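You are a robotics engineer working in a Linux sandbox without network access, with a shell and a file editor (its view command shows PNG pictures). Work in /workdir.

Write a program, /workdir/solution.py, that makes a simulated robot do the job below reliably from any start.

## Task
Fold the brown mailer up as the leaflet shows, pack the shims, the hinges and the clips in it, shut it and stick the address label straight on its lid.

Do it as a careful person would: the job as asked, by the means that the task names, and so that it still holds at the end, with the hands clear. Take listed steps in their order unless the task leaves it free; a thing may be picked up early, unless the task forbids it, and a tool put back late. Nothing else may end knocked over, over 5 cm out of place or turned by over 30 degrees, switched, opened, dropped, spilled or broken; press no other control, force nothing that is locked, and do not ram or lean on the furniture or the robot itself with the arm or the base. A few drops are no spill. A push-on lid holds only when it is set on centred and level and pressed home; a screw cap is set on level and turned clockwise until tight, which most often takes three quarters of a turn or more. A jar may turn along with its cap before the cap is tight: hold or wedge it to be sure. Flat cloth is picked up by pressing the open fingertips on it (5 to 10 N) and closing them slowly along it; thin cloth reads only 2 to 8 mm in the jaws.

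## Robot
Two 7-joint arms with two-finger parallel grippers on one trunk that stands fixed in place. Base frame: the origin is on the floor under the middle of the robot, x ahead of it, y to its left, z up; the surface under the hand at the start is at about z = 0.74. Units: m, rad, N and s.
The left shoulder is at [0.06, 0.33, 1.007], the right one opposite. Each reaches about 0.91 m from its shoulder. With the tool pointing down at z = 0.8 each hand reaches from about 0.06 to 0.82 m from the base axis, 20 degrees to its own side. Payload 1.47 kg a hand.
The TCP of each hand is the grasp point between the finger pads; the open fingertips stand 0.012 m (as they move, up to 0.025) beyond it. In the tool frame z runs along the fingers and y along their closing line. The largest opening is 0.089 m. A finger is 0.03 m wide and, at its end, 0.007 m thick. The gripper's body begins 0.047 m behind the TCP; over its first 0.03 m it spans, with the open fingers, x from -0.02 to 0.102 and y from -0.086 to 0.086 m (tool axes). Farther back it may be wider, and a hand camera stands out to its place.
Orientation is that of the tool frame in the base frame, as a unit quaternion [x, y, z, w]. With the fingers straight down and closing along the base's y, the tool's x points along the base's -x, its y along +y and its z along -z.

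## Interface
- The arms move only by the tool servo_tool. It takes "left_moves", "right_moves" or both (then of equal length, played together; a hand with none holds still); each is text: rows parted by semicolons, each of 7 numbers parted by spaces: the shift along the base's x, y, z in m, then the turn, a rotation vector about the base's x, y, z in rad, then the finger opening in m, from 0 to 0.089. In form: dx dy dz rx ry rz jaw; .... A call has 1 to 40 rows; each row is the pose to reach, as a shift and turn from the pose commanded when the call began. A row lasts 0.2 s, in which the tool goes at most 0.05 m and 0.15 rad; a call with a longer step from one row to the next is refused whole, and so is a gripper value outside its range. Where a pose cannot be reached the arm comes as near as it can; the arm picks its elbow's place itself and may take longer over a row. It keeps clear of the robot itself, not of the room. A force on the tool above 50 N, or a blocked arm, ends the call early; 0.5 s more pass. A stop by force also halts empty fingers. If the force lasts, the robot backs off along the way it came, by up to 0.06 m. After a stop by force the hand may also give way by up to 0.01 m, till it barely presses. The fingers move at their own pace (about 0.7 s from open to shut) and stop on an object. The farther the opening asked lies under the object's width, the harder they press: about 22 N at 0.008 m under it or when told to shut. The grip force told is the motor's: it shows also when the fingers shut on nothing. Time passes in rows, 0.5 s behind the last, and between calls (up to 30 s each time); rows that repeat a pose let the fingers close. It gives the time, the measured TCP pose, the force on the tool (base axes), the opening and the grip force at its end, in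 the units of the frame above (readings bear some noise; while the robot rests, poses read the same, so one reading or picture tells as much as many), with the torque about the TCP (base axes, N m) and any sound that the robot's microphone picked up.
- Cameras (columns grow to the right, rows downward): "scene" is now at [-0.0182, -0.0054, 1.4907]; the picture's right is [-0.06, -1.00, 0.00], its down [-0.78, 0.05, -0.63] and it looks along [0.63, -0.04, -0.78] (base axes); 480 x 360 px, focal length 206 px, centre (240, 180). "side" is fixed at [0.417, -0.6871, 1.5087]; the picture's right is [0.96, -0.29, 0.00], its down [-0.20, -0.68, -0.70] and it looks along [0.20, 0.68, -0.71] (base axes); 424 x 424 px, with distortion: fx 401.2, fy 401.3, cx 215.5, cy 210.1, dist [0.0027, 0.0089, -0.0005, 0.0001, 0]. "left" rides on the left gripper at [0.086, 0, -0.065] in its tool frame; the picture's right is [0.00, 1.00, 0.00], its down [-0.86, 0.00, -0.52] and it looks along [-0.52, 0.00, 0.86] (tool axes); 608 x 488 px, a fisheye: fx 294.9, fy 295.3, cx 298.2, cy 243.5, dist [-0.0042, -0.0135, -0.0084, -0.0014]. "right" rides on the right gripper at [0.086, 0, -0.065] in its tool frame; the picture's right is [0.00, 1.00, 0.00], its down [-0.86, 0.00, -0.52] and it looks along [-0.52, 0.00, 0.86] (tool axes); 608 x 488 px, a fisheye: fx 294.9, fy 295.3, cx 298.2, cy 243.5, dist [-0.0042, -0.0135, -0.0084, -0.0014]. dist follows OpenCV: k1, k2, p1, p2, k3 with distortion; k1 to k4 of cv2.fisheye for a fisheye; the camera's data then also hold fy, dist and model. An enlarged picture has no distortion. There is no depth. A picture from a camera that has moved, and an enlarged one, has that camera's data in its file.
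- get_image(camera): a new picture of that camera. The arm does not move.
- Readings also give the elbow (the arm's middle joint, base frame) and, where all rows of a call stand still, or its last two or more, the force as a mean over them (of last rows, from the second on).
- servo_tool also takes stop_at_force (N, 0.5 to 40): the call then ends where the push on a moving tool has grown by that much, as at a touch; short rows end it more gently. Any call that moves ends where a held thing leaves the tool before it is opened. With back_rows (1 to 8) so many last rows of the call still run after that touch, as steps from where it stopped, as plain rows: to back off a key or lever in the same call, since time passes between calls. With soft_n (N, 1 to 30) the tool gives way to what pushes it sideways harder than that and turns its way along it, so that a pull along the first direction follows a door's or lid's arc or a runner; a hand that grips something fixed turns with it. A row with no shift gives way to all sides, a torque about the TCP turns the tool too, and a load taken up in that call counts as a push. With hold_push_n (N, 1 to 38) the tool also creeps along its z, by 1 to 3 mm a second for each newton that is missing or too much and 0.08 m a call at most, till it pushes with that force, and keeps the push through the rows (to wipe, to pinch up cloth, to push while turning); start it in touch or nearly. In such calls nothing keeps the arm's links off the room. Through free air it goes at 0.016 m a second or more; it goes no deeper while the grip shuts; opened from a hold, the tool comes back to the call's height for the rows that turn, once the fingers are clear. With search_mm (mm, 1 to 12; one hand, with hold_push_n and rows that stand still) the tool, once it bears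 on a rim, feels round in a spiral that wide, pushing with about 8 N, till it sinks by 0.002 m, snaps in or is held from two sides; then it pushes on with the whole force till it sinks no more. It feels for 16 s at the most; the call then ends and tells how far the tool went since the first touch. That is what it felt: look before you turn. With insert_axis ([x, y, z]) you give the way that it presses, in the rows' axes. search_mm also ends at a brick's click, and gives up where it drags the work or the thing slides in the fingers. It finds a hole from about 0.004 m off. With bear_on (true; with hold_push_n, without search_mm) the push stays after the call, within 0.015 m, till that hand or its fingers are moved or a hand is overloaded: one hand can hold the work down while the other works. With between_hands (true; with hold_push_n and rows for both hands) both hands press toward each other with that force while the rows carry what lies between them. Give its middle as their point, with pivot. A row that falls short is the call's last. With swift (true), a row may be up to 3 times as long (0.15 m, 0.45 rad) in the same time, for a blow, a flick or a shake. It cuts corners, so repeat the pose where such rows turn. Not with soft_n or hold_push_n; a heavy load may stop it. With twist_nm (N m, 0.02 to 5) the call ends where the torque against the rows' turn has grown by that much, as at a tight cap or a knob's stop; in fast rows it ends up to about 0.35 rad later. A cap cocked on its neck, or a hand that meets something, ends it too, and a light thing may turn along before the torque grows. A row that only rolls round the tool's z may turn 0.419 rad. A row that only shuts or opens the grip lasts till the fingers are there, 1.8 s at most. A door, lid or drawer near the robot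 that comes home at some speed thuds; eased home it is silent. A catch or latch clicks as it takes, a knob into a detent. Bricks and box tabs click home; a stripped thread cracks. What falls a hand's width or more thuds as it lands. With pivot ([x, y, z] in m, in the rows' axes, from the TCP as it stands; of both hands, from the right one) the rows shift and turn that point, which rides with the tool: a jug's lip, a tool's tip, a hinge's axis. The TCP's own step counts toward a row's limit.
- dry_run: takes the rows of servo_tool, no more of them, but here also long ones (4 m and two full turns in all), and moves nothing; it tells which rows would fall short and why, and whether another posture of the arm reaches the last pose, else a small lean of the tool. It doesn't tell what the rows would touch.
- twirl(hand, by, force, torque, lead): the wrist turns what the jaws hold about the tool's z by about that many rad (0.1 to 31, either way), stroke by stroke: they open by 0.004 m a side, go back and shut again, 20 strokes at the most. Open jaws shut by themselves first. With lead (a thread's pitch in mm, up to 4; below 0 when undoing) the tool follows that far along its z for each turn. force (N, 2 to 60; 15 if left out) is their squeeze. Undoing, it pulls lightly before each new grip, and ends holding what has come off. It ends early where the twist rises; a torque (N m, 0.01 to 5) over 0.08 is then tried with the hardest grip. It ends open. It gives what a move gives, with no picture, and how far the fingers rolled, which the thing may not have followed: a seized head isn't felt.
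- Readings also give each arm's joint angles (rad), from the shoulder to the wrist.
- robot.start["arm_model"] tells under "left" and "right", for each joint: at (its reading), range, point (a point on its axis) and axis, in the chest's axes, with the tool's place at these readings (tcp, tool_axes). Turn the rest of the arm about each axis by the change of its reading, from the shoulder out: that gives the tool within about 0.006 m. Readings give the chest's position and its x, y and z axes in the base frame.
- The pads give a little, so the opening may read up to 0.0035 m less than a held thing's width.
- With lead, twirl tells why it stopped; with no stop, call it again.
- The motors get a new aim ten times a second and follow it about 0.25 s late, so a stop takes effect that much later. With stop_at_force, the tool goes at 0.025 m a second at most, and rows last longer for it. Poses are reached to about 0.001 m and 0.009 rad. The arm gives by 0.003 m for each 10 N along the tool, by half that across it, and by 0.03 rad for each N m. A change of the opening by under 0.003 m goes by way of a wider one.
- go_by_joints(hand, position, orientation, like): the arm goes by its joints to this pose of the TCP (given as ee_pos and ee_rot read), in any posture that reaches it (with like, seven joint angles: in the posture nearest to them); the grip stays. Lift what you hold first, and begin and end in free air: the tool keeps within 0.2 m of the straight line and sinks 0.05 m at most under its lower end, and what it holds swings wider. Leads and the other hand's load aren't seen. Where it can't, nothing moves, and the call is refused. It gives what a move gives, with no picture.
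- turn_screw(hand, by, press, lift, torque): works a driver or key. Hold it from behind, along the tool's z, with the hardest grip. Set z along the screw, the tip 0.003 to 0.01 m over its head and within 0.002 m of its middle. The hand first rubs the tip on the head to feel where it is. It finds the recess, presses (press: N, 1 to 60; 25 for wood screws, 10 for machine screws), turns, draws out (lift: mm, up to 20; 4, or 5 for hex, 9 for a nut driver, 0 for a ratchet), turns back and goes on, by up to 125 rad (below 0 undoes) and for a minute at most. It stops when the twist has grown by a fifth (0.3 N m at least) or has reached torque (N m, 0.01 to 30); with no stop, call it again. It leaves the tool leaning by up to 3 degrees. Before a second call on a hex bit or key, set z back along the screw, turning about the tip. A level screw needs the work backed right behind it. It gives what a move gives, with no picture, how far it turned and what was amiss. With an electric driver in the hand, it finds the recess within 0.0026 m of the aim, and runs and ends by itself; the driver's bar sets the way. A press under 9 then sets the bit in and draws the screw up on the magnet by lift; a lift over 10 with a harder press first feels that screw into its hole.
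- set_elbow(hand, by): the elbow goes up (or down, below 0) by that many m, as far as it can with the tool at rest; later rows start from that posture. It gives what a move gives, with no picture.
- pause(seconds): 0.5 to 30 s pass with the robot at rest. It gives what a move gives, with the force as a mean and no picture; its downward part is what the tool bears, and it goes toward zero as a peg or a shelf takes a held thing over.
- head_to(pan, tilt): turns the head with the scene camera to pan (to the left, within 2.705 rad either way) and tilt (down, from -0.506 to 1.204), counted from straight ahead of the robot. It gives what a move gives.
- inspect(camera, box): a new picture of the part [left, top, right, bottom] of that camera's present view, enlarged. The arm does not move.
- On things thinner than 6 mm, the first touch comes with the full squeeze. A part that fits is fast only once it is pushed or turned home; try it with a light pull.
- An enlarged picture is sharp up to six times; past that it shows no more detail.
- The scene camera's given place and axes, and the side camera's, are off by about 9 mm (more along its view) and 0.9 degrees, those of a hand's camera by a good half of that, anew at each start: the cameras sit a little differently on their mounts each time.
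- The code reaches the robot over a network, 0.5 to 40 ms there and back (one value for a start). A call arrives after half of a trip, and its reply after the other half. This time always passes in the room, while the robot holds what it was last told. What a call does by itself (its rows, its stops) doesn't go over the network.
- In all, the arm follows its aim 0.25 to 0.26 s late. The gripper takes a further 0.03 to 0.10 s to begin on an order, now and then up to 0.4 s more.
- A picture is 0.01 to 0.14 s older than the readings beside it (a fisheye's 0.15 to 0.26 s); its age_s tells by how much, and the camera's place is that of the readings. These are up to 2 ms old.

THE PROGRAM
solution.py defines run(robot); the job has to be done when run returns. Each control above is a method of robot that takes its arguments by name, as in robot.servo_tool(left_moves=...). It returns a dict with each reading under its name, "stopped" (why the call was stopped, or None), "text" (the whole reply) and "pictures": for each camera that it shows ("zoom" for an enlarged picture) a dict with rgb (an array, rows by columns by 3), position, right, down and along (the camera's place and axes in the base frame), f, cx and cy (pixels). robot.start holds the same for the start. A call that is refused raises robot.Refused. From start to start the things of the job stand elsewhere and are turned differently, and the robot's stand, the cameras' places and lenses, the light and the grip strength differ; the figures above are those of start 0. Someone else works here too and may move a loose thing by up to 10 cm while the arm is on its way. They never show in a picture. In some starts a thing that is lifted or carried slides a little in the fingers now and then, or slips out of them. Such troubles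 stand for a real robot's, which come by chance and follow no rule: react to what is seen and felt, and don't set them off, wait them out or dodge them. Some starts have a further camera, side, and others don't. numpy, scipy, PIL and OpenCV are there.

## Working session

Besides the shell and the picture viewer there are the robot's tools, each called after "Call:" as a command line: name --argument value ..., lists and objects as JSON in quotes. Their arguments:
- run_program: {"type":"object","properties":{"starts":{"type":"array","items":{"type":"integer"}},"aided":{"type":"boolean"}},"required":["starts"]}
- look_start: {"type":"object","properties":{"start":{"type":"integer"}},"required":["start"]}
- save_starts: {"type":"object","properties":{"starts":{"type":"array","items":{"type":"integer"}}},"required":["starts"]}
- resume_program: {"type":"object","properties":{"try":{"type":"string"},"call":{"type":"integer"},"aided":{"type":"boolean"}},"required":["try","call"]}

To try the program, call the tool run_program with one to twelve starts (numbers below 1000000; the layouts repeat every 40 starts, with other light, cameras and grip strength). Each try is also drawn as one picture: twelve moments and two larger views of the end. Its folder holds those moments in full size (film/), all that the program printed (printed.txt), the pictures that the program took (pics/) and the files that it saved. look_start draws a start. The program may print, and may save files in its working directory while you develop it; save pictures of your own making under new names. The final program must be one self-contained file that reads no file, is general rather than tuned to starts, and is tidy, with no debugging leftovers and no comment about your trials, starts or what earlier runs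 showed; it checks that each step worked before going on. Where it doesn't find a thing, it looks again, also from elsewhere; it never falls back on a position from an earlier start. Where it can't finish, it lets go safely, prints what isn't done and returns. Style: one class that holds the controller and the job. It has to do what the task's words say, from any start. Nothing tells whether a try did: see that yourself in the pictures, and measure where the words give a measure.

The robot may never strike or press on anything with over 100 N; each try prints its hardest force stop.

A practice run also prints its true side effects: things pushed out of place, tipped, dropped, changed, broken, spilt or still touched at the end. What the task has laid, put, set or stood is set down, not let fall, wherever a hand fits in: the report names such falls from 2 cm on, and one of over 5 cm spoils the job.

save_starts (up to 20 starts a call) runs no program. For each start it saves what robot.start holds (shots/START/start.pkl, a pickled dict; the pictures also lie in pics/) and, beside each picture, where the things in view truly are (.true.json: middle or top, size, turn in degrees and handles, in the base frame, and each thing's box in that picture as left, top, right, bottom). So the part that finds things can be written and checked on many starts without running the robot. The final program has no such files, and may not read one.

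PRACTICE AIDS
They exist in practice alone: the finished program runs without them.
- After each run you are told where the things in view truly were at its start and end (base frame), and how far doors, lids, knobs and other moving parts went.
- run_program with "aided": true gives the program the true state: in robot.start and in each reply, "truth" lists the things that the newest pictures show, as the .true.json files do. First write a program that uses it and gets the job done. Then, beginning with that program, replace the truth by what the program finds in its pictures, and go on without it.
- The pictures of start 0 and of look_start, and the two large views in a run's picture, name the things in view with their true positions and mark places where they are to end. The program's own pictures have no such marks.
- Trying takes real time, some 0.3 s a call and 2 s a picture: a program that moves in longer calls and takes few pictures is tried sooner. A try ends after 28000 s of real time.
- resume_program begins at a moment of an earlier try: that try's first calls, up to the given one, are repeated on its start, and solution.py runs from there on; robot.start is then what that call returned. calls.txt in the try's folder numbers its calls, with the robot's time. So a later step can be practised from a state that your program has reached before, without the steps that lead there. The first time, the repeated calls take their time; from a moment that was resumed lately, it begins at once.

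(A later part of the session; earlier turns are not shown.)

Call:
run_program --starts '[17,28,7,9,25,37,29,8]' --aided true

```text
start 17: the program ran to its end; ended at 42 s after 39 calls; force stops 0; side effects: parcel label is still touched; picture: runs/101_start17/film.png
truly, at the start (base frame, m): brown mailer middle [0.572, 0.043, 0.741], turned -93.0 degrees; shims middle [0.584, 0.37, 0.748], turned -163.0 degrees; brown mailer inside top [0.576, 0.043, 0.743], turned -93.0 degrees; hinges middle [0.718, 0.308, 0.748], turned 107.0 degrees; clips middle [0.794, 0.444, 0.748], turned 155.0 degrees; address label middle [0.516, -0.319, 0.815], turned -89.0 degrees; brown mailer right front ear middle [0.476, -0.072, 0.741], turned to -0.0 degrees (shut 90.0, open 0.0); brown mailer right outer wall middle [0.566, -0.091, 0.741], turned to -0.0 degrees (shut 90.0, open 0.0); brown mailer right wall top middle [0.564, -0.13, 0.741], turned to 0.0 degrees (shut 90.0, open 0.0); brown mailer front wall middle [0.481, 0.048, 0.741], turned to 0.0 degrees (shut 90.0, open 0.0); brown mailer right inner wall middle [0.562, -0.169, 0.741], turned to 0.0 degrees (shut 90.0, open 0.0); brown mailer right back ear middle [0.656, -0.08, 0.741], turned to 0.0 degrees (shut 90.0, open 0.0); label feeder middle [0.564, -0.319, 0.777], turned -89.0 degrees; brown mailer back wall middle [0.664, 0.039, 0.741], turned to -0.0 degrees (shut 90.0, open 0.0); brown mailer left front ear middle [0.488, 0.167, 0.741], turned to -0.0 degrees (shut 90.0, open 0.0); brown mailer left outer wall middle [0.579, 0.178, 0.741], turned to -0.0 degrees (shut 90.0, open 0.0)
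truly, at the end (base frame, m): brown mailer middle [0.572, 0.043, 0.741], turned -93.0 degrees; shims middle [0.584, 0.37, 0.748], turned -163.0 degrees; brown mailer inside top [0.576, 0.043, 0.743], turned -93.0 degrees; hinges middle [0.718, 0.308, 0.748], turned 107.0 degrees; clips middle [0.794, 0.444, 0.748], turned 155.0 degrees; address label middle [0.286, -0.54, 0.987], turned 0.0 degrees; brown mailer left outer wall middle [0.579, 0.178, 0.741], turned to -0.0 degrees (shut 90.0, open 0.0); brown mailer left wall top middle [0.581, 0.217, 0.741], turned to 0.0 degrees (shut 90.0, open 0.0); brown mailer left front ear middle [0.488, 0.167, 0.741], turned to -0.0 degrees (shut 90.0, open 0.0); brown mailer left inner wall middle [0.582, 0.256, 0.741], turned to 0.0 degrees (shut 90.0, open 0.0); brown mailer left back ear middle [0.668, 0.159, 0.741], turned to 0.0 degrees (shut 90.0, open 0.0); brown mailer front wall middle [0.481, 0.048, 0.741], turned to 0.0 degrees (shut 90.0, open 0.0); brown mailer back wall middle [0.664, 0.039, 0.741], turned to -0.0 degrees (shut 90.0, open 0.0); brown mailer left lid wing middle [0.758, 0.148, 0.741], turned to 0.0 degrees (shut 90.0, open 0.0); brown mailer lid middle [0.753, 0.035, 0.741], turned to -0.0 degrees (shut 90.0, open 0.0); brown mailer right front ear middle [0.476, -0.072, 0.741], turned to -0.0 degrees (shut 90.0, open 0.0)
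truly, parts that move: brown mailer right front ear turns from 90 (shut) to 0 (open) degrees: -0 at the start, -0 to -0 on the way, -0 at the end; brown mailer right outer wall turns from 90 (shut) to 0 (open) degrees: -0 at the start, -0 to -0 on the way, -0 at the end; brown mailer right wall top turns from 90 (shut) to 0 (open) degrees: 0 at the start, 0 to 0 on the way, 0 at the end; brown mailer front wall turns from 90 (shut) to 0 (open) degrees: 0 at the start, 0 to 0 on the way, 0 at the end; brown mailer right inner wall turns from 90 (shut) to 0 (open) degrees: 0 at the start, 0 to 0 on the way, 0 at the end; brown mailer right back ear turns from 90 (shut) to 0 (open) degrees: 0 at the start, 0 to 0 on the way, 0 at the end; brown mailer back wall turns from 90 (shut) to 0 (open) degrees: -0 at the start, -0 to -0 on the way, -0 at the end; brown mailer left front ear turns from 90 (shut) to 0 (open) degrees: -0 at the start, -0 to -0 on the way, -0 at the end

start 28: the program ran to its end; ended at 43 s after 42 calls; force stops 0; side effects: parcel label is still touched; picture: runs/101_start28/film.png
truly, at the start (base frame, m): brown mailer middle [0.542, 0.037, 0.741], turned -64.0 degrees; shims middle [0.672, 0.441, 0.748], turned 62.0 degrees; brown mailer inside top [0.545, 0.039, 0.743], turned -64.0 degrees; hinges middle [0.681, 0.318, 0.748], turned -178.0 degrees; clips middle [0.45, 0.326, 0.748], turned -125.0 degrees; address label middle [0.527, -0.366, 0.815], turned -89.0 degrees; brown mailer front wall middle [0.46, -0.004, 0.741], turned to 0.0 degrees (shut 90.0, open 0.0); brown mailer right front ear middle [0.514, -0.11, 0.741], turned to -0.0 degrees (shut 90.0, open 0.0); brown mailer right outer wall middle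 [0.601, -0.083, 0.741], turned to -0.0 degrees (shut 90.0, open 0.0); brown mailer right wall top middle [0.619, -0.119, 0.741], turned to 0.0 degrees (shut 90.0, open 0.0); brown mailer left inner wall middle [0.447, 0.227, 0.741], turned to 0.0 degrees (shut 90.0, open 0.0); brown mailer left front ear middle [0.408, 0.104, 0.741], turned to -0.0 degrees (shut 90.0, open 0.0); brown mailer left wall top middle [0.464, 0.193, 0.741], turned to 0.0 degrees (shut 90.0, open 0.0); brown mailer left back ear middle [0.569, 0.184, 0.741], turned to 0.0 degrees (shut 90.0, open 0.0); brown mailer right inner wall middle [0.636, -0.153, 0.741], turned to 0.0 degrees (shut 90.0, open 0.0); brown mailer left lid wing middle [0.653, 0.219, 0.741], turned to 0.0 degrees (shut 90.0, open 0.0)
truly, at the end (base frame, m): brown mailer middle [0.542, 0.037, 0.741], turned -64.0 degrees; shims middle [0.672, 0.441, 0.748], turned 62.0 degrees; brown mailer inside top [0.545, 0.039, 0.743], turned -64.0 degrees; hinges middle [0.681, 0.318, 0.748], turned -178.0 degrees; clips middle [0.45, 0.326, 0.748], turned -125.0 degrees; address label middle [0.281, -0.54, 0.991], turned 0.0 degrees; brown mailer back wall middle [0.624, 0.078, 0.741], turned to -0.0 degrees (shut 90.0, open 0.0); brown mailer left back ear middle [0.569, 0.184, 0.741], turned to 0.0 degrees (shut 90.0, open 0.0); brown mailer left outer wall middle [0.482, 0.157, 0.741], turned to -0.0 degrees (shut 90.0, open 0.0); brown mailer left wall top middle [0.464, 0.193, 0.741], turned to 0.0 degrees (shut 90.0, open 0.0); brown mailer lid middle [0.704, 0.118, 0.741], turned to -0.0 degrees (shut 90.0, open 0.0); brown mailer left lid wing middle [0.653, 0.219, 0.741], turned to 0.0 degrees (shut 90.0, open 0.0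); brown mailer front wall middle [0.46, -0.004, 0.741], turned to 0.0 degrees (shut 90.0, open 0.0); brown mailer left front ear middle [0.408, 0.104, 0.741], turned to -0.0 degrees (shut 90.0, open 0.0); brown mailer left inner wall middle [0.447, 0.227, 0.741], turned to 0.0 degrees (shut 90.0, open 0.0); brown mailer right back ear middle [0.676, -0.03, 0.741], turned to 0.0 degrees (shut 90.0, open 0.0)
truly, parts that move: brown mailer front wall turns from 90 (shut) to 0 (open) degrees: 0 at the start, 0 to 0 on the way, 0 at the end; brown mailer right front ear turns from 90 (shut) to 0 (open) degrees: -0 at the start, -0 to -0 on the way, -0 at the end; brown mailer right outer wall turns from 90 (shut) to 0 (open) degrees: -0 at the start, -0 to -0 on the way, -0 at the end; brown mailer right wall top turns from 90 (shut) to 0 (open) degrees: 0 at the start, 0 to 0 on the way, 0 at the end; brown mailer left inner wall turns from 90 (shut) to 0 (open) degrees: 0 at the start, 0 to 0 on the way, 0 at the end; brown mailer left front ear turns from 90 (shut) to 0 (open) degrees: -0 at the start, -0 to -0 on the way, -0 at the end; brown mailer left wall top turns from 90 (shut) to 0 (open) degrees: 0 at the start, 0 to 0 on the way, 0 at the end; brown mailer left back ear turns from 90 (shut) to 0 (open) degrees: 0 at the start, 0 to 0 on the way, 0 at the end

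start 7: the program ran to its end; ended at 42 s after 42 calls; force stops 1, the hardest at 50 N; side effects: parcel label is still touched; picture: runs/101_start7/film.png
truly, at the start (base frame, m): brown mailer middle [0.465, 0.026, 0.741], turned -74.0 degrees; shims middle [0.402, 0.338, 0.748], turned 99.0 degrees; brown mailer inside top [0.469, 0.027, 0.743], turned -74.0 degrees; hinges middle [0.651, 0.27, 0.748], turned -13.0 degrees; clips middle [0.507, 0.476, 0.748], turned 147.0 degrees; address label middle [0.441, -0.369, 0.815], turned -125.0 degrees; brown mailer left inner wall middle [0.405, 0.23, 0.741], turned to 0.0 degrees (shut 90.0, open 0.0); brown mailer right front ear middle [0.413, -0.114, 0.741], turned to -0.0 degrees (shut 90.0, open 0.0); brown mailer left wall top middle [0.416, 0.193, 0.741], turned to 0.0 degrees (shut 90.0, open 0.0); brown mailer front wall middle [0.378, 0.0, 0.741], turned to 0.0 degrees (shut 90.0, open 0.0); brown mailer left back ear middle [0.518, 0.166, 0.741], turned to 0.0 degrees (shut 90.0, open 0.0); brown mailer left lid wing middle [0.607, 0.186, 0.741], turned to 0.0 degrees (shut 90.0, open 0.0); brown mailer right outer wall middle [0.504, -0.103, 0.741], turned to -0.0 degrees (shut 90.0, open 0.0); brown mailer left outer wall middle [0.427, 0.155, 0.741], turned to -0.0 degrees (shut 90.0, open 0.0); brown mailer right wall top middle [0.515, -0.141, 0.741], turned to 0.0 degrees (shut 90.0, open 0.0); brown mailer right inner wall middle [0.526, -0.178, 0.741], turned to 0.0 degrees (shut 90.0, open 0.0)
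truly, at the end (base frame, m): brown mailer middle [0.465, 0.026, 0.741], turned -74.0 degrees; shims middle [0.402, 0.338, 0.748], turned 99.0 degrees; brown mailer inside top [0.469, 0.027, 0.743], turned -74.0 degrees; hinges middle [0.651, 0.27, 0.748], turned -13.0 degrees; clips middle [0.507, 0.476, 0.748], turned 147.0 degrees; address label middle [0.31, -0.539, 0.984], turned -1.0 degrees; brown mailer back wall middle [0.553, 0.052, 0.741], turned to -0.0 degrees (shut 90.0, open 0.0); brown mailer lid middle [0.639, 0.077, 0.741], turned to -0.0 degrees (shut 90.0, open 0.0); brown mailer left lid wing middle [0.607, 0.186, 0.741], turned to 0.0 degrees (shut 90.0, open 0.0); brown mailer left back ear middle [0.518, 0.166, 0.741], turned to 0.0 degrees (shut 90.0, open 0.0); brown mailer tuck flap middle [0.722, 0.102, 0.741], turned to -0.0 degrees (shut 90.0, open 0.0); brown mailer left outer wall middle [0.427, 0.155, 0.741], turned to -0.0 degrees (shut 90.0, open 0.0); brown mailer right lid wing middle [0.671, -0.032, 0.741], turned to 0.0 degrees (shut 90.0, open 0.0); brown mailer right back ear middle [0.586, -0.063, 0.741], turned to 0.0 degrees (shut 90.0, open 0.0); brown mailer left wall top middle [0.416, 0.193, 0.741], turned to 0.0 degrees (shut 90.0, open 0.0); brown mailer left inner wall middle [0.405, 0.23, 0.741], turned to 0.0 degrees (shut 90.0, open 0.0)
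truly, parts that move: brown mailer left inner wall turns from 90 (shut) to 0 (open) degrees: 0 at the start, 0 to 0 on the way, 0 at the end; brown mailer right front ear turns from 90 (shut) to 0 (open) degrees: -0 at the start, -0 to -0 on the way, -0 at the end; brown mailer left wall top turns from 90 (shut) to 0 (open) degrees: 0 at the start, 0 to 0 on the way, 0 at the end; brown mailer front wall turns from 90 (shut) to 0 (open) degrees: 0 at the start, 0 to 0 on the way, 0 at the end; brown mailer left back ear turns from 90 (shut) to 0 (open) degrees: 0 at the start, 0 to 0 on the way, 0 at the end; brown mailer left lid wing turns from 90 (shut) to 0 (open) degrees: 0 at the start, 0 to 0 on the way, 0 at the end; brown mailer right outer wall turns from 90 (shut) to 0 (open) degrees: -0 at the start, -0 to -0 on the way, -0 at the end; brown mailer left outer wall turns from 90 (shut) to 0 (open) degrees: -0 at the start, -0 to -0 on the way, -0 at the end

start 9: the program ran to its end; ended at 45 s after 42 calls; force stops 0; side effects: parcel label is still touched; picture: runs/101_start9/film.png
truly, at the start (base frame, m): brown mailer middle [0.52, -0.072, 0.741], turned -85.0 degrees; shims middle [0.451, 0.306, 0.748], turned -119.0 degrees; brown mailer inside top [0.524, -0.072, 0.743], turned -85.0 degrees; hinges middle [0.624, 0.168, 0.748], turned 75.0 degrees; clips middle [0.644, 0.313, 0.748], turned 78.0 degrees; address label middle [0.488, -0.428, 0.815], turned -65.0 degrees; brown mailer right front ear middle [0.441, -0.199, 0.741], turned to -0.0 degrees (shut 90.0, open 0.0); brown mailer front wall middle [0.43, -0.08, 0.741], turned to 0.0 degrees (shut 90.0, open 0.0); brown mailer right outer wall middle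 [0.532, -0.206, 0.741], turned to -0.0 degrees (shut 90.0, open 0.0); brown mailer right wall top middle [0.536, -0.246, 0.741], turned to 0.0 degrees (shut 90.0, open 0.0); brown mailer right inner wall middle [0.539, -0.284, 0.741], turned to 0.0 degrees (shut 90.0, open 0.0); brown mailer right back ear middle [0.621, -0.184, 0.741], turned to 0.0 degrees (shut 90.0, open 0.0); brown mailer left front ear middle [0.42, 0.039, 0.741], turned to -0.0 degrees (shut 90.0, open 0.0); brown mailer back wall middle [0.612, -0.064, 0.741], turned to -0.0 degrees (shut 90.0, open 0.0); brown mailer left inner wall middle [0.502, 0.139, 0.741], turned to 0.0 degrees (shut 90.0, open 0.0); label feeder middle [0.532, -0.408, 0.777], turned -65.0 degrees
truly, at the end (base frame, m): brown mailer middle [0.52, -0.072, 0.741], turned -85.0 degrees; shims middle [0.451, 0.306, 0.748], turned -119.0 degrees; brown mailer inside top [0.524, -0.072, 0.743], turned -85.0 degrees; hinges middle [0.624, 0.168, 0.748], turned 75.0 degrees; clips middle [0.644, 0.313, 0.748], turned 78.0 degrees; address label middle [0.269, -0.54, 1.003], turned 0.0 degrees; brown mailer left back ear middle [0.6, 0.055, 0.741], turned to 0.0 degrees (shut 90.0, open 0.0); brown mailer left outer wall middle [0.509, 0.062, 0.741], turned to -0.0 degrees (shut 90.0, open 0.0); brown mailer left wall top middle [0.505, 0.101, 0.741], turned to 0.0 degrees (shut 90.0, open 0.0); brown mailer left inner wall middle [0.502, 0.139, 0.741], turned to 0.0 degrees (shut 90.0, open 0.0); brown mailer left lid wing middle [0.691, 0.057, 0.741], turned to 0.0 degrees (shut 90.0, open 0.0); brown mailer back wall middle [0.612, -0.064, 0.741], turned to -0.0 degrees (shut 90.0, open 0.0); brown mailer left front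 ear middle [0.42, 0.039, 0.741], turned to -0.0 degrees (shut 90.0, open 0.0); brown mailer lid middle [0.701, -0.057, 0.741], turned to -0.0 degrees (shut 90.0, open 0.0); brown mailer front wall middle [0.43, -0.08, 0.741], turned to 0.0 degrees (shut 90.0, open 0.0); brown mailer tuck flap middle [0.787, -0.049, 0.741], turned to -0.0 degrees (shut 90.0, open 0.0)
truly, parts that move: brown mailer right front ear turns from 90 (shut) to 0 (open) degrees: -0 at the start, -0 to -0 on the way, -0 at the end; brown mailer front wall turns from 90 (shut) to 0 (open) degrees: 0 at the start, 0 to 0 on the way, 0 at the end; brown mailer right outer wall turns from 90 (shut) to 0 (open) degrees: -0 at the start, -0 to -0 on the way, -0 at the end; brown mailer right wall top turns from 90 (shut) to 0 (open) degrees: 0 at the start, 0 to 0 on the way, 0 at the end; brown mailer right inner wall turns from 90 (shut) to 0 (open) degrees: 0 at the start, 0 to 0 on the way, 0 at the end; brown mailer right back ear turns from 90 (shut) to 0 (open) degrees: 0 at the start, 0 to 0 on the way, 0 at the end; brown mailer left front ear turns from 90 (shut) to 0 (open) degrees: -0 at the start, -0 to -0 on the way, -0 at the end; brown mailer back wall turns from 90 (shut) to 0 (open) degrees: -0 at the start, -0 to -0 on the way, -0 at the end

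start 25: the program ran to its end; ended at 46 s after 41 calls; force stops 0; side effects: parcel label is still touched; picture: runs/101_start25/film.png
truly, at the start (base frame, m): brown mailer middle [0.469, -0.057, 0.741], turned -103.0 degrees; shims middle [0.429, 0.242, 0.748], turned -148.0 degrees; brown mailer inside top [0.473, -0.058, 0.743], turned -103.0 degrees; hinges middle [0.653, 0.129, 0.748], turned 76.0 degrees; clips middle [0.605, 0.303, 0.748], turned 81.0 degrees; address label middle [0.581, -0.38, 0.815], turned -107.0 degrees; brown mailer right lid wing middle [0.62, -0.208, 0.741], turned to 0.0 degrees (shut 90.0, open 0.0); brown mailer right back ear middle [0.53, -0.194, 0.741], turned to 0.0 degrees (shut 90.0, open 0.0); label feeder middle [0.627, -0.394, 0.777], turned -107.0 degrees; brown mailer lid middle [0.646, -0.097, 0.741], turned to -0.0 degrees (shut 90.0, open 0.0); brown mailer back wall middle [0.558, -0.077, 0.741], turned to -0.0 degrees (shut 90.0, open 0.0); brown mailer right outer wall middle [0.439, -0.188, 0.741], turned to -0.0 degrees (shut 90.0, open 0.0); brown mailer right wall top middle [0.43, -0.226, 0.741], turned to 0.0 degrees (shut 90.0, open 0.0); brown mailer left inner wall middle [0.516, 0.15, 0.741], turned to 0.0 degrees (shut 90.0, open 0.0); brown mailer left front ear middle [0.408, 0.08, 0.741], turned to -0.0 degrees (shut 90.0, open 0.0); brown mailer left wall top middle [0.508, 0.113, 0.741], turned to 0.0 degrees (shut 90.0, open 0.0)
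truly, at the end (base frame, m): brown mailer middle [0.469, -0.057, 0.741], turned -103.0 degrees; shims middle [0.429, 0.242, 0.748], turned -148.0 degrees; brown mailer inside top [0.473, -0.058, 0.743], turned -103.0 degrees; hinges middle [0.653, 0.129, 0.748], turned 76.0 degrees; clips middle [0.605, 0.303, 0.748], turned 81.0 degrees; address label middle [0.289, -0.54, 0.987], turned 0.0 degrees; brown mailer left back ear middle [0.583, 0.04, 0.741], turned to 0.0 degrees (shut 90.0, open 0.0); brown mailer left outer wall middle [0.499, 0.074, 0.741], turned to -0.0 degrees (shut 90.0, open 0.0); brown mailer left wall top middle [0.508, 0.113, 0.741], turned to 0.0 degrees (shut 90.0, open 0.0); brown mailer left lid wing middle [0.671, 0.014, 0.741], turned to 0.0 degrees (shut 90.0, open 0.0); brown mailer left inner wall middle [0.516, 0.15, 0.741], turned to 0.0 degrees (shut 90.0, open 0.0); brown mailer back wall middle [0.558, -0.077, 0.741], turned to -0.0 degrees (shut 90.0, open 0.0); brown mailer lid middle [0.646, -0.097, 0.741], turned to -0.0 degrees (shut 90.0, open 0.0); brown mailer left front ear middle [0.408, 0.08, 0.741], turned to -0.0 degrees (shut 90.0, open 0.0); brown mailer front wall middle [0.38, -0.037, 0.741], turned to 0.0 degrees (shut 90.0, open 0.0); brown mailer tuck flap middle [0.73, -0.117, 0.741], turned to -0.0 degrees (shut 90.0, open 0.0)
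truly, parts that move: brown mailer right lid wing turns from 90 (shut) to 0 (open) degrees: 0 at the start, 0 to 0 on the way, 0 at the end; brown mailer right back ear turns from 90 (shut) to 0 (open) degrees: 0 at the start, 0 to 0 on the way, 0 at the end; brown mailer lid turns from 90 (shut) to 0 (open) degrees: -0 at the start, -0 to -0 on the way, -0 at the end; brown mailer back wall turns from 90 (shut) to 0 (open) degrees: -0 at the start, -0 to -0 on the way, -0 at the end; brown mailer right outer wall turns from 90 (shut) to 0 (open) degrees: -0 at the start, -0 to -0 on the way, -0 at the end; brown mailer right wall top turns from 90 (shut) to 0 (open) degrees: 0 at the start, 0 to 0 on the way, 0 at the end; brown mailer left inner wall turns from 90 (shut) to 0 (open) degrees: 0 at the start, 0 to 0 on the way, 0 at the end; brown mailer left front ear turns from 90 (shut) to 0 (open) degrees: -0 at the start, -0 to -0 on the way, -0 at the end

start 37: the program ran to its end; ended at 44 s after 41 calls; force stops 0; side effects: parcel label is still touched; picture: runs/101_start37/film.png
truly, at the start (base frame, m): brown mailer middle [0.639, -0.15, 0.741], turned 111.0 degrees; shims middle [0.577, 0.176, 0.748], turned 180.0 degrees; brown mailer inside top [0.635, -0.151, 0.743], turned 111.0 degrees; hinges middle [0.831, 0.102, 0.748], turned 123.0 degrees; clips middle [0.7, 0.248, 0.748], turned -95.0 degrees; address label middle [0.505, -0.478, 0.815], turned -93.0 degrees; brown mailer lid middle [0.469, -0.214, 0.741], turned to -0.0 degrees (shut 90.0, open 0.0); brown mailer tuck flap middle [0.388, -0.244, 0.741], turned to -0.0 degrees (shut 90.0, open 0.0); brown mailer right lid wing middle [0.43, -0.107, 0.741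], turned to 0.0 degrees (shut 90.0, open 0.0); brown mailer back wall middle [0.553, -0.182, 0.741], turned to -0.0 degrees (shut 90.0, open 0.0); brown mailer left lid wing middle [0.51, -0.32, 0.741], turned to 0.0 degrees (shut 90.0, open 0.0); brown mailer right back ear middle [0.513, -0.069, 0.741], turned to 0.0 degrees (shut 90.0, open 0.0); brown mailer left back ear middle [0.597, -0.293, 0.741], turned to 0.0 degrees (shut 90.0, open 0.0); brown mailer right outer wall middle [0.592, -0.024, 0.741], turned to -0.0 degrees (shut 90.0, open 0.0); brown mailer right wall top middle [0.578, 0.013, 0.741], turned to 0.0 degrees (shut 90.0, open 0.0); brown mailer left outer wall middle [0.686, -0.276, 0.741], turned to -0.0 degrees (shut 90.0, open 0.0)
truly, at the end (base frame, m): brown mailer middle [0.639, -0.15, 0.741], turned 111.0 degrees; shims middle [0.577, 0.176, 0.748], turned 180.0 degrees; brown mailer inside top [0.635, -0.151, 0.743], turned 111.0 degrees; hinges middle [0.831, 0.102, 0.748], turned 123.0 degrees; clips middle [0.7, 0.248, 0.748], turned -95.0 degrees; address label middle [0.287, -0.54, 0.988], turned 0.0 degrees; brown mailer right inner wall middle [0.564, 0.049, 0.741], turned to 0.0 degrees (shut 90.0, open 0.0); brown mailer right wall top middle [0.578, 0.013, 0.741], turned to 0.0 degrees (shut 90.0, open 0.0); brown mailer right outer wall middle [0.592, -0.024, 0.741], turned to -0.0 degrees (shut 90.0, open 0.0); brown mailer right front ear middle [0.681, -0.006, 0.741], turned to -0.0 degrees (shut 90.0, open 0.0); brown mailer right back ear middle [0.513, -0.069, 0.741], turned to 0.0 degrees (shut 90.0, open 0.0); brown mailer front wall middle [0.724, -0.118, 0.741], turned to 0.0 degrees (shut 90.0, open 0.0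); brown mailer right lid wing middle [0.43, -0.107, 0.741], turned to 0.0 degrees (shut 90.0, open 0.0); brown mailer back wall middle [0.553, -0.182, 0.741], turned to -0.0 degrees (shut 90.0, open 0.0); brown mailer lid middle [0.469, -0.214, 0.741], turned to -0.0 degrees (shut 90.0, open 0.0); label feeder middle [0.553, -0.481, 0.777], turned -93.0 degrees
truly, parts that move: brown mailer lid turns from 90 (shut) to 0 (open) degrees: -0 at the start, -0 to -0 on the way, -0 at the end; brown mailer tuck flap turns from 90 (shut) to 0 (open) degrees: -0 at the start, -0 to -0 on the way, -0 at the end; brown mailer right lid wing turns from 90 (shut) to 0 (open) degrees: 0 at the start, 0 to 0 on the way, 0 at the end; brown mailer back wall turns from 90 (shut) to 0 (open) degrees: -0 at the start, -0 to -0 on the way, -0 at the end; brown mailer left lid wing turns from 90 (shut) to 0 (open) degrees: 0 at the start, 0 to 0 on the way, 0 at the end; brown mailer right back ear turns from 90 (shut) to 0 (open) degrees: 0 at the start, 0 to 0 on the way, 0 at the end; brown mailer left back ear turns from 90 (shut) to 0 (open) degrees: 0 at the start, 0 to 0 on the way, 0 at the end; brown mailer right outer wall turns from 90 (shut) to 0 (open) degrees: -0 at the start, -0 to -0 on the way, -0 at the end

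start 29: the program ran to its end; ended at 42 s after 40 calls; force stops 0; side effects: parcel label is still touched; picture: runs/101_start29/film.png
truly, at the start (base frame, m): brown mailer middle [0.442, -0.034, 0.741], turned -101.0 degrees; shims middle [0.419, 0.238, 0.748], turned 65.0 degrees; brown mailer inside top [0.446, -0.035, 0.743], turned -101.0 degrees; hinges middle [0.698, 0.329, 0.748], turned 118.0 degrees; clips middle [0.468, 0.387, 0.748], turned 31.0 degrees; address label middle [0.426, -0.371, 0.815], turned -121.0 degrees; brown mailer left inner wall middle [0.484, 0.174, 0.741], turned to 0.0 degrees (shut 90.0, open 0.0); brown mailer left wall top middle [0.476, 0.136, 0.741], turned to 0.0 degrees (shut 90.0, open 0.0); brown mailer right front ear middle [0.33, -0.134, 0.741], turned to -0.0 degrees (shut 90.0, open 0.0); brown mailer front wall middle [0.352, -0.016, 0.741], turned to -0.0 degrees (shut 90.0, open 0.0); brown mailer left front ear middle [0.377, 0.101, 0.741], turned to -0.0 degrees (shut 90.0, open 0.0); brown mailer left outer wall middle [0.468, 0.098, 0.741], turned to -0.0 degrees (shut 90.0, open 0.0); brown mailer right outer wall middle [0.415, -0.166, 0.741], turned to -0.0 degrees (shut 90.0, open 0.0); brown mailer right wall top middle [0.408, -0.205, 0.741], turned to 0.0 degrees (shut 90.0, open 0.0); brown mailer right back ear middle [0.507, -0.169, 0.741], turned to 0.0 degrees (shut 90.0, open 0.0); brown mailer back wall middle [0.532, -0.052, 0.741], turned to -0.0 degrees (shut 90.0, open 0.0)
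truly, at the end (base frame, m): brown mailer middle [0.442, -0.034, 0.741], turned -101.0 degrees; shims middle [0.419, 0.238, 0.748], turned 65.0 degrees; brown mailer inside top [0.446, -0.035, 0.743], turned -101.0 degrees; hinges middle [0.698, 0.329, 0.748], turned 118.0 degrees; clips middle [0.468, 0.387, 0.748], turned 31.0 degrees; address label middle [0.32, -0.54, 0.986], turned -1.0 degrees; brown mailer left back ear middle [0.554, 0.065, 0.741], turned to 0.0 degrees (shut 90.0, open 0.0); brown mailer left wall top middle [0.476, 0.136, 0.741], turned to 0.0 degrees (shut 90.0, open 0.0); brown mailer left outer wall middle [0.468, 0.098, 0.741], turned to -0.0 degrees (shut 90.0, open 0.0); brown mailer left lid wing middle [0.642, 0.042, 0.741], turned to 0.0 degrees (shut 90.0, open 0.0); brown mailer left inner wall middle [0.484, 0.174, 0.741], turned to 0.0 degrees (shut 90.0, open 0.0); brown mailer back wall middle [0.532, -0.052, 0.741], turned to -0.0 degrees (shut 90.0, open 0.0); brown mailer lid middle [0.62, -0.07, 0.741], turned to -0.0 degrees (shut 90.0, open 0.0); brown mailer left front ear middle [0.377, 0.101, 0.741], turned to -0.0 degrees (shut 90.0, open 0.0); brown mailer tuck flap middle [0.704, -0.087, 0.741], turned to -0.0 degrees (shut 90.0, open 0.0); brown mailer front wall middle [0.352, -0.016, 0.741], turned to -0.0 degrees (shut 90.0, open 0.0)
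truly, parts that move: brown mailer left inner wall turns from 90 (shut) to 0 (open) degrees: 0 at the start, 0 to 0 on the way, 0 at the end; brown mailer left wall top turns from 90 (shut) to 0 (open) degrees: 0 at the start, 0 to 0 on the way, 0 at the end; brown mailer right front ear turns from 90 (shut) to 0 (open) degrees: -0 at the start, -0 to -0 on the way, -0 at the end; brown mailer front wall turns from 90 (shut) to 0 (open) degrees: -0 at the start, -0 to -0 on the way, -0 at the end; brown mailer left front ear turns from 90 (shut) to 0 (open) degrees: -0 at the start, -0 to -0 on the way, -0 at the end; brown mailer left outer wall turns from 90 (shut) to 0 (open) degrees: -0 at the start, -0 to -0 on the way, -0 at the end; brown mailer right outer wall turns from 90 (shut) to 0 (open) degrees: -0 at the start, -0 to -0 on the way, -0 at the end; brown mailer right wall top turns from 90 (shut) to 0 (open) degrees: 0 at the start, 0 to 0 on the way, 0 at the end

start 8: the program ran to its end; ended at 44 s after 42 calls; force stops 0; side effects: parcel label is still touched; picture: runs/101_start8/film.png
truly, at the start (base frame, m): brown mailer middle [0.492, -0.065, 0.741], turned -65.0 degrees; shims middle [0.452, 0.265, 0.748], turned -97.0 degrees; brown mailer inside top [0.496, -0.064, 0.743], turned -65.0 degrees; hinges middle [0.697, 0.167, 0.748], turned -179.0 degrees; clips middle [0.615, 0.34, 0.748], turned -85.0 degrees; address label middle [0.475, -0.381, 0.815], turned -125.0 degrees; brown mailer front wall middle [0.409, -0.103, 0.741], turned to 0.0 degrees (shut 90.0, open 0.0); brown mailer left inner wall middle [0.403, 0.128, 0.741], turned to 0.0 degrees (shut 90.0, open 0.0); brown mailer left front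 ear middle [0.36, 0.006, 0.741], turned to -0.0 degrees (shut 90.0, open 0.0); brown mailer left wall top middle [0.419, 0.093, 0.741], turned to 0.0 degrees (shut 90.0, open 0.0); brown mailer right front ear middle [0.46, -0.212, 0.741], turned to -0.0 degrees (shut 90.0, open 0.0); brown mailer left outer wall middle [0.436, 0.057, 0.741], turned to -0.0 degrees (shut 90.0, open 0.0); brown mailer right outer wall middle [0.548, -0.187, 0.741], turned to -0.0 degrees (shut 90.0, open 0.0); brown mailer left back ear middle [0.524, 0.081, 0.741], turned to 0.0 degrees (shut 90.0, open 0.0); brown mailer back wall middle [0.575, -0.027, 0.741], turned to -0.0 degrees (shut 90.0, open 0.0); brown mailer right wall top middle [0.564, -0.223, 0.741], turned to 0.0 degrees (shut 90.0, open 0.0)
truly, at the end (base frame, m): brown mailer middle [0.492, -0.065, 0.741], turned -65.0 degrees; shims middle [0.452, 0.265, 0.748], turned -97.0 degrees; brown mailer inside top [0.496, -0.064, 0.743], turned -65.0 degrees; hinges middle [0.697, 0.167, 0.748], turned -179.0 degrees; clips middle [0.615, 0.34, 0.748], turned -85.0 degrees; address label middle [0.302, -0.54, 0.982], turned 0.0 degrees; brown mailer left lid wing middle [0.609, 0.114, 0.741], turned to 0.0 degrees (shut 90.0, open 0.0); brown mailer left back ear middle [0.524, 0.081, 0.741], turned to 0.0 degrees (shut 90.0, open 0.0); brown mailer lid middle [0.657, 0.01, 0.741], turned to -0.0 degrees (shut 90.0, open 0.0); brown mailer back wall middle [0.575, -0.027, 0.741], turned to -0.0 degrees (shut 90.0, open 0.0); brown mailer left outer wall middle [0.436, 0.057, 0.741], turned to -0.0 degrees (shut 90.0, open 0.0); brown mailer tuck flap middle [0.735, 0.046, 0.741], turned to -0.0 degrees (shut 90.0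, open 0.0); brown mailer left wall top middle [0.419, 0.093, 0.741], turned to 0.0 degrees (shut 90.0, open 0.0); brown mailer left inner wall middle [0.403, 0.128, 0.741], turned to 0.0 degrees (shut 90.0, open 0.0); brown mailer right lid wing middle [0.704, -0.093, 0.741], turned to 0.0 degrees (shut 90.0, open 0.0); brown mailer right back ear middle [0.624, -0.136, 0.741], turned to 0.0 degrees (shut 90.0, open 0.0)
truly, parts that move: brown mailer front wall turns from 90 (shut) to 0 (open) degrees: 0 at the start, 0 to 0 on the way, 0 at the end; brown mailer left inner wall turns from 90 (shut) to 0 (open) degrees: 0 at the start, 0 to 0 on the way, 0 at the end; brown mailer left front ear turns from 90 (shut) to 0 (open) degrees: -0 at the start, -0 to -0 on the way, -0 at the end; brown mailer left wall top turns from 90 (shut) to 0 (open) degrees: 0 at the start, 0 to 0 on the way, 0 at the end; brown mailer right front ear turns from 90 (shut) to 0 (open) degrees: -0 at the start, -0 to -0 on the way, -0 at the end; brown mailer left outer wall turns from 90 (shut) to 0 (open) degrees: -0 at the start, -0 to -0 on the way, -0 at the end; brown mailer right outer wall turns from 90 (shut) to 0 (open) degrees: -0 at the start, -0 to -0 on the way, -0 at the end; brown mailer left back ear turns from 90 (shut) to 0 (open) degrees: 0 at the start, 0 to 0 on the way, 0 at the end
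```

```bash
cd /workdir; for d in runs/101_*; do echo == $d; grep -vE "^(rolled|lifted)" $d/log.txt | uniq -w 60 | sed -E 's/ b\(.*//; s/ label \[.*//; s/right hand out of reach, approached as far as the arm can: r//' | cut -c1-260 | head -14; done
```

```text
== runs/101_start17
[ 0.1  0.3 -0.2]
sides [0, 0, 0, 0, 0, 0, 0, 0, 0, 0] t9 
pinch side 30 w0.4 t16 r 31.8 -23.4 80.0 60 -38 65 F[1,0,3] J[1.2,-0.4,-1.4]
up t21 r 31.1 -22.8 140.6 60 -38 65 F[0,0,0] J[1.2,-0.3,-1.1]
aside t26 r 540.2 299.6 285.9 0 -0 0 F[0,0,0] J[-0.3,1.5,-0.4]
over t32 r 51.1 -22.8 140.3 60 -37 65 F[0,0,1] J[-0.1,-1.0,0.8]
laid [0. 0. 0.] t36 r 51.3 -23.1 87.6 60 -33 56 F[0,-2,0] J[0.0,-0.9,0.8]
[-0.24  0.97  0.92  2.34  0.02 -0.91  0.77] [0.3212, -0.3506, 1.1469]
end t42 r 539.6 299.8 285.3 0 0 0 F[0,0,1] J[-0.3,1.5,-0.4]
== runs/101_start25
[ 0.  -0.4  0.1]
sides [0, 0, 0, 0, 0, 0, 0, 0, 0, 0] t10 
pinch side 30 w0.5 t16 r 29.2 -23.3 79.6 60 -37 65 F[0,-2,4] J[2.5,1.3,-1.3]
up t21 r 30.8 -21.9 141.1 60 -38 65 F[-1,0,0] J[2.4,1.0,-1.3]
aside t26 r 539.7 299.9 285.9 0 0 0 F[0,-1,0] J[-0.3,1.5,-0.4]
over t34 r 51.7 -23.2 141.5 60 -37 65 F[0,0,0] J[0.2,-1.2,2.1]
laid [0. 0. 0.] t38 r 50.3 -23.4 86.2 60 -33 56 F[0,0,1] J[0.1,-1.1,2.1]
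[ 1.35  0.79 -0.74  2.57  0.12 -1.07  2.13] [0.1463, -0.11, 1.1825]
refused it found no way there; nothing moved t42 r 61.6 508.5 231.5 68 -7 19 F[0,0,0] J[0.5,0.8,1.4]
end t46 r 539.8 300.0 285.5 0 0 -0 F[0,1,1] J[-0.3,1.5,-0.4]
== runs/101_start28
[ 0.6 -1.  -0.2]
sides [0, 0, 0, 0, 0, 0, 0, 0, 0, 0] t9 
pinch side 20 w0.2 t15 r 31.3 -21.3 79.3 70 -26 71 F[0,0,4] J[0.7,-0.5,-1.0]
up t20 r 31.5 -21.3 141.1 70 -26 70 F[0,0,0] J[0.8,-0.5,-0.8]
refused it found no way there; nothing moved t21 r 397.3 505.6 228.8 69 -27 69 F[0,0,-1] J[1.1,-0.4,-0.6]
aside t25 r 540.5 299.8 285.7 0 -0 0 F[0,0,-1] J[-0.3,1.5,-0.4]
over t32 r 51.9 -21.0 140.4 70 -26 71 F[-1,0,-1] J[0.1,-1.2,1.9]
laid [0. 0. 0.] t35 r 50.6 -22.3 86.3 70 -22 61 F[1,0,0] J[0.0,-1.1,1.9]
[ 1.04  0.7  -0.48  2.46  0.01 -1.09  1.9 ] [0.1937, -0.1467, 1.2002]
end t43 r 539.9 299.8 285.2 0 -0 -0 F[1,0,-1] J[-0.3,1.5,-0.4]
== runs/101_start29
[-0.1 -0.3  0.1]
sides [1, 1, 1, 1, 0, 1, 0, 0, 0, 0] t9 
pinch side 70 w0.8 t16 r 29.8 -30.8 79.9 20 -71 26 F[1,0,8] J[0.4,0.4,-0.8]
up t21 r 29.6 -30.1 140.0 20 -71 25 F[0,-1,0] J[0.5,0.5,-0.6]
aside t25 r 540.4 299.9 285.7 -0 -0 0 F[0,0,1] J[-0.3,1.5,-0.4]
over t30 r 52.0 -30.7 141.2 20 -71 26 F[0,-1,0] J[1.7,1.1,-1.0]
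laid [0. 0. 0.] t34 r 49.8 -31.6 85.9 20 -61 22 F[0,0,0] J[1.7,0.9,-1.0]
[ 0.04  0.45  0.23  2.16  1.67  0.89 -0.98] [0.2341, -0.3114, 1.2489]
end t42 r 540.0 300.5 285.2 0 0 0 F[1,0,0] J[-0.3,1.5,-0.4]
== runs/101_start37
[-0.1  0.  -0.1]
sides [0, 0, 0, 0, 0, 0, 0, 0, 0, 0] t9 
pinch side 30 w0.6 t15 r 30.3 -22.6 79.5 60 -38 65 F[-1,-2,5] J[1.8,1.7,-1.2]
up t19 r 31.8 -22.9 138.6 61 -37 65 F[-1,-1,0] J[1.7,1.5,-1.1]
aside t23 r 540.6 299.4 285.6 0 0 -0 F[0,0,0] J[-0.3,1.5,-0.4]
over t32 r 51.5 -27.0 140.4 60 -37 65 F[0,0,1] J[0.2,-1.2,2.1]
laid [0. 0. 0.] t36 r 50.2 -22.5 87.4 60 -33 56 F[1,0,0] J[0.1,-1.1,2.1]
[ 1.34  0.78 -0.74  2.57  0.11 -1.07  2.13] [0.1515, -0.1113, 1.1872]
refused it found no way there; nothing moved t39 r 61.5 506.6 231.4 68 -8 18 F[0,-1,-1] J[0.5,0.8,1.4]
end t44 r 540.2 299.9 285.8 0 0 0 F[0,0,0] J[-0.3,1.5,-0.4]
== runs/101_start7
[0.1 0.3 0.5]
sides [1, 1, 1, 1, 1, 0, 0, 0, 0, 0] t9 
pinch side 60 w0.2 t16 r 30.3 -28.3 80.8 30 -65 38 F[1,1,4] J[-1.5,0.3,0.5]
up t21 r 31.3 -28.6 139.4 30 -65 38 F[1,0,-1] J[-1.4,0.4,0.6]
refused it found no way there; nothing moved t22 r 377.7 398.9 230.1 65 -32 68 F[0,0,0] J[-1.2,0.6,0.9]
aside t25 r 649.4 236.3 224.1 58 1 29 F[0,-1,1] J[-0.6,1.1,0.3]
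over t31 r 52.3 -29.4 141.2 30 -65 38 F[-1,-1,0] J[2.4,0.9,-1.2]
laid [0. 0. 0.] t34 r 49.8 -29.2 86.1 30 -56 32 F[0,0,0] J[2.3,0.7,-1.2]
[ 0.4   0.31  0.03  2.34  2.34  0.74 -1.19] [0.1875, -0.2726, 1.272]
end t42 r 539.3 300.8 285.4 0 -0 -0 F[0,0,0] J[-0.3,1.5,-0.4]
== runs/101_start8
[ 0.   0.1 -0.2]
sides [1, 1, 1, 1, 0, 0, 0, 0, 0, 0] t8 
pinch side 50 w0.6 t16 r 30.3 -27.2 81.0 40 -57 48 F[0,-1,3] J[2.1,0.4,-2.1]
up t21 r 30.8 -27.5 139.4 40 -57 49 F[0,1,0] J[2.3,0.2,-2.1]
refused it found no way there; nothing moved t22 r 390.9 434.7 229.9 75 -19 72 F[0,1,-1] J[2.6,-0.0,-2.0]
aside t27 r 540.1 299.5 285.6 -0 0 0 F[0,0,1] J[-0.3,1.5,-0.4]
over t33 r 49.3 -27.5 136.7 40 -57 49 F[0,0,1] J[2.8,0.9,-1.4]
laid [0. 0. 0.] t36 r 49.7 -25.9 89.0 40 -50 42 F[1,0,0] J[2.7,0.7,-1.4]
[ 0.37  0.25  0.11  2.41  2.74  0.67 -1.4 ] [0.1702, -0.2839, 1.2761]
end t44 r 540.0 299.7 285.2 0 0 -0 F[0,0,0] J[-0.3,1.5,-0.4]
== runs/101_start9
[0.1 0.4 0.1]
sides [0, 0, 0, 0, 0, 0, 0, 0, 0, 0] t8 
pinch side 0 w0.6 t15 r 31.8 -20.7 77.7 90 -0 75 F[-1,-1,2] J[1.0,0.1,-1.1]
up t21 r 31.7 -20.3 139.5 90 -0 75 F[0,1,0] J[1.1,0.2,-0.9]
aside t25 r 540.3 299.9 285.3 0 -0 -0 F[0,1,0] J[-0.3,1.5,-0.4]
over t33 r 51.4 -18.7 141.1 90 -0 75 F[0,0,0] J[1.0,-0.2,2.3]
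laid [0. 0. 0.] t36 r 52.0 -20.4 87.3 90 -0 65 F[0,0,-1] J[0.9,-0.2,2.2]
[ 2.01  1.2  -1.07  2.37  0.9  -0.22  2.25] [-0.0184, -0.0537, 1.0877]
refused it found no way there; nothing moved t40 r 38.9 509.2 230.0 97 2 20 F[1,-1,0] J[0.5,0.9,2.0]
end t45 r 540.5 299.9 285.6 0 -0 0 F[0,0,0] J[-0.3,1.5,-0.4]
```

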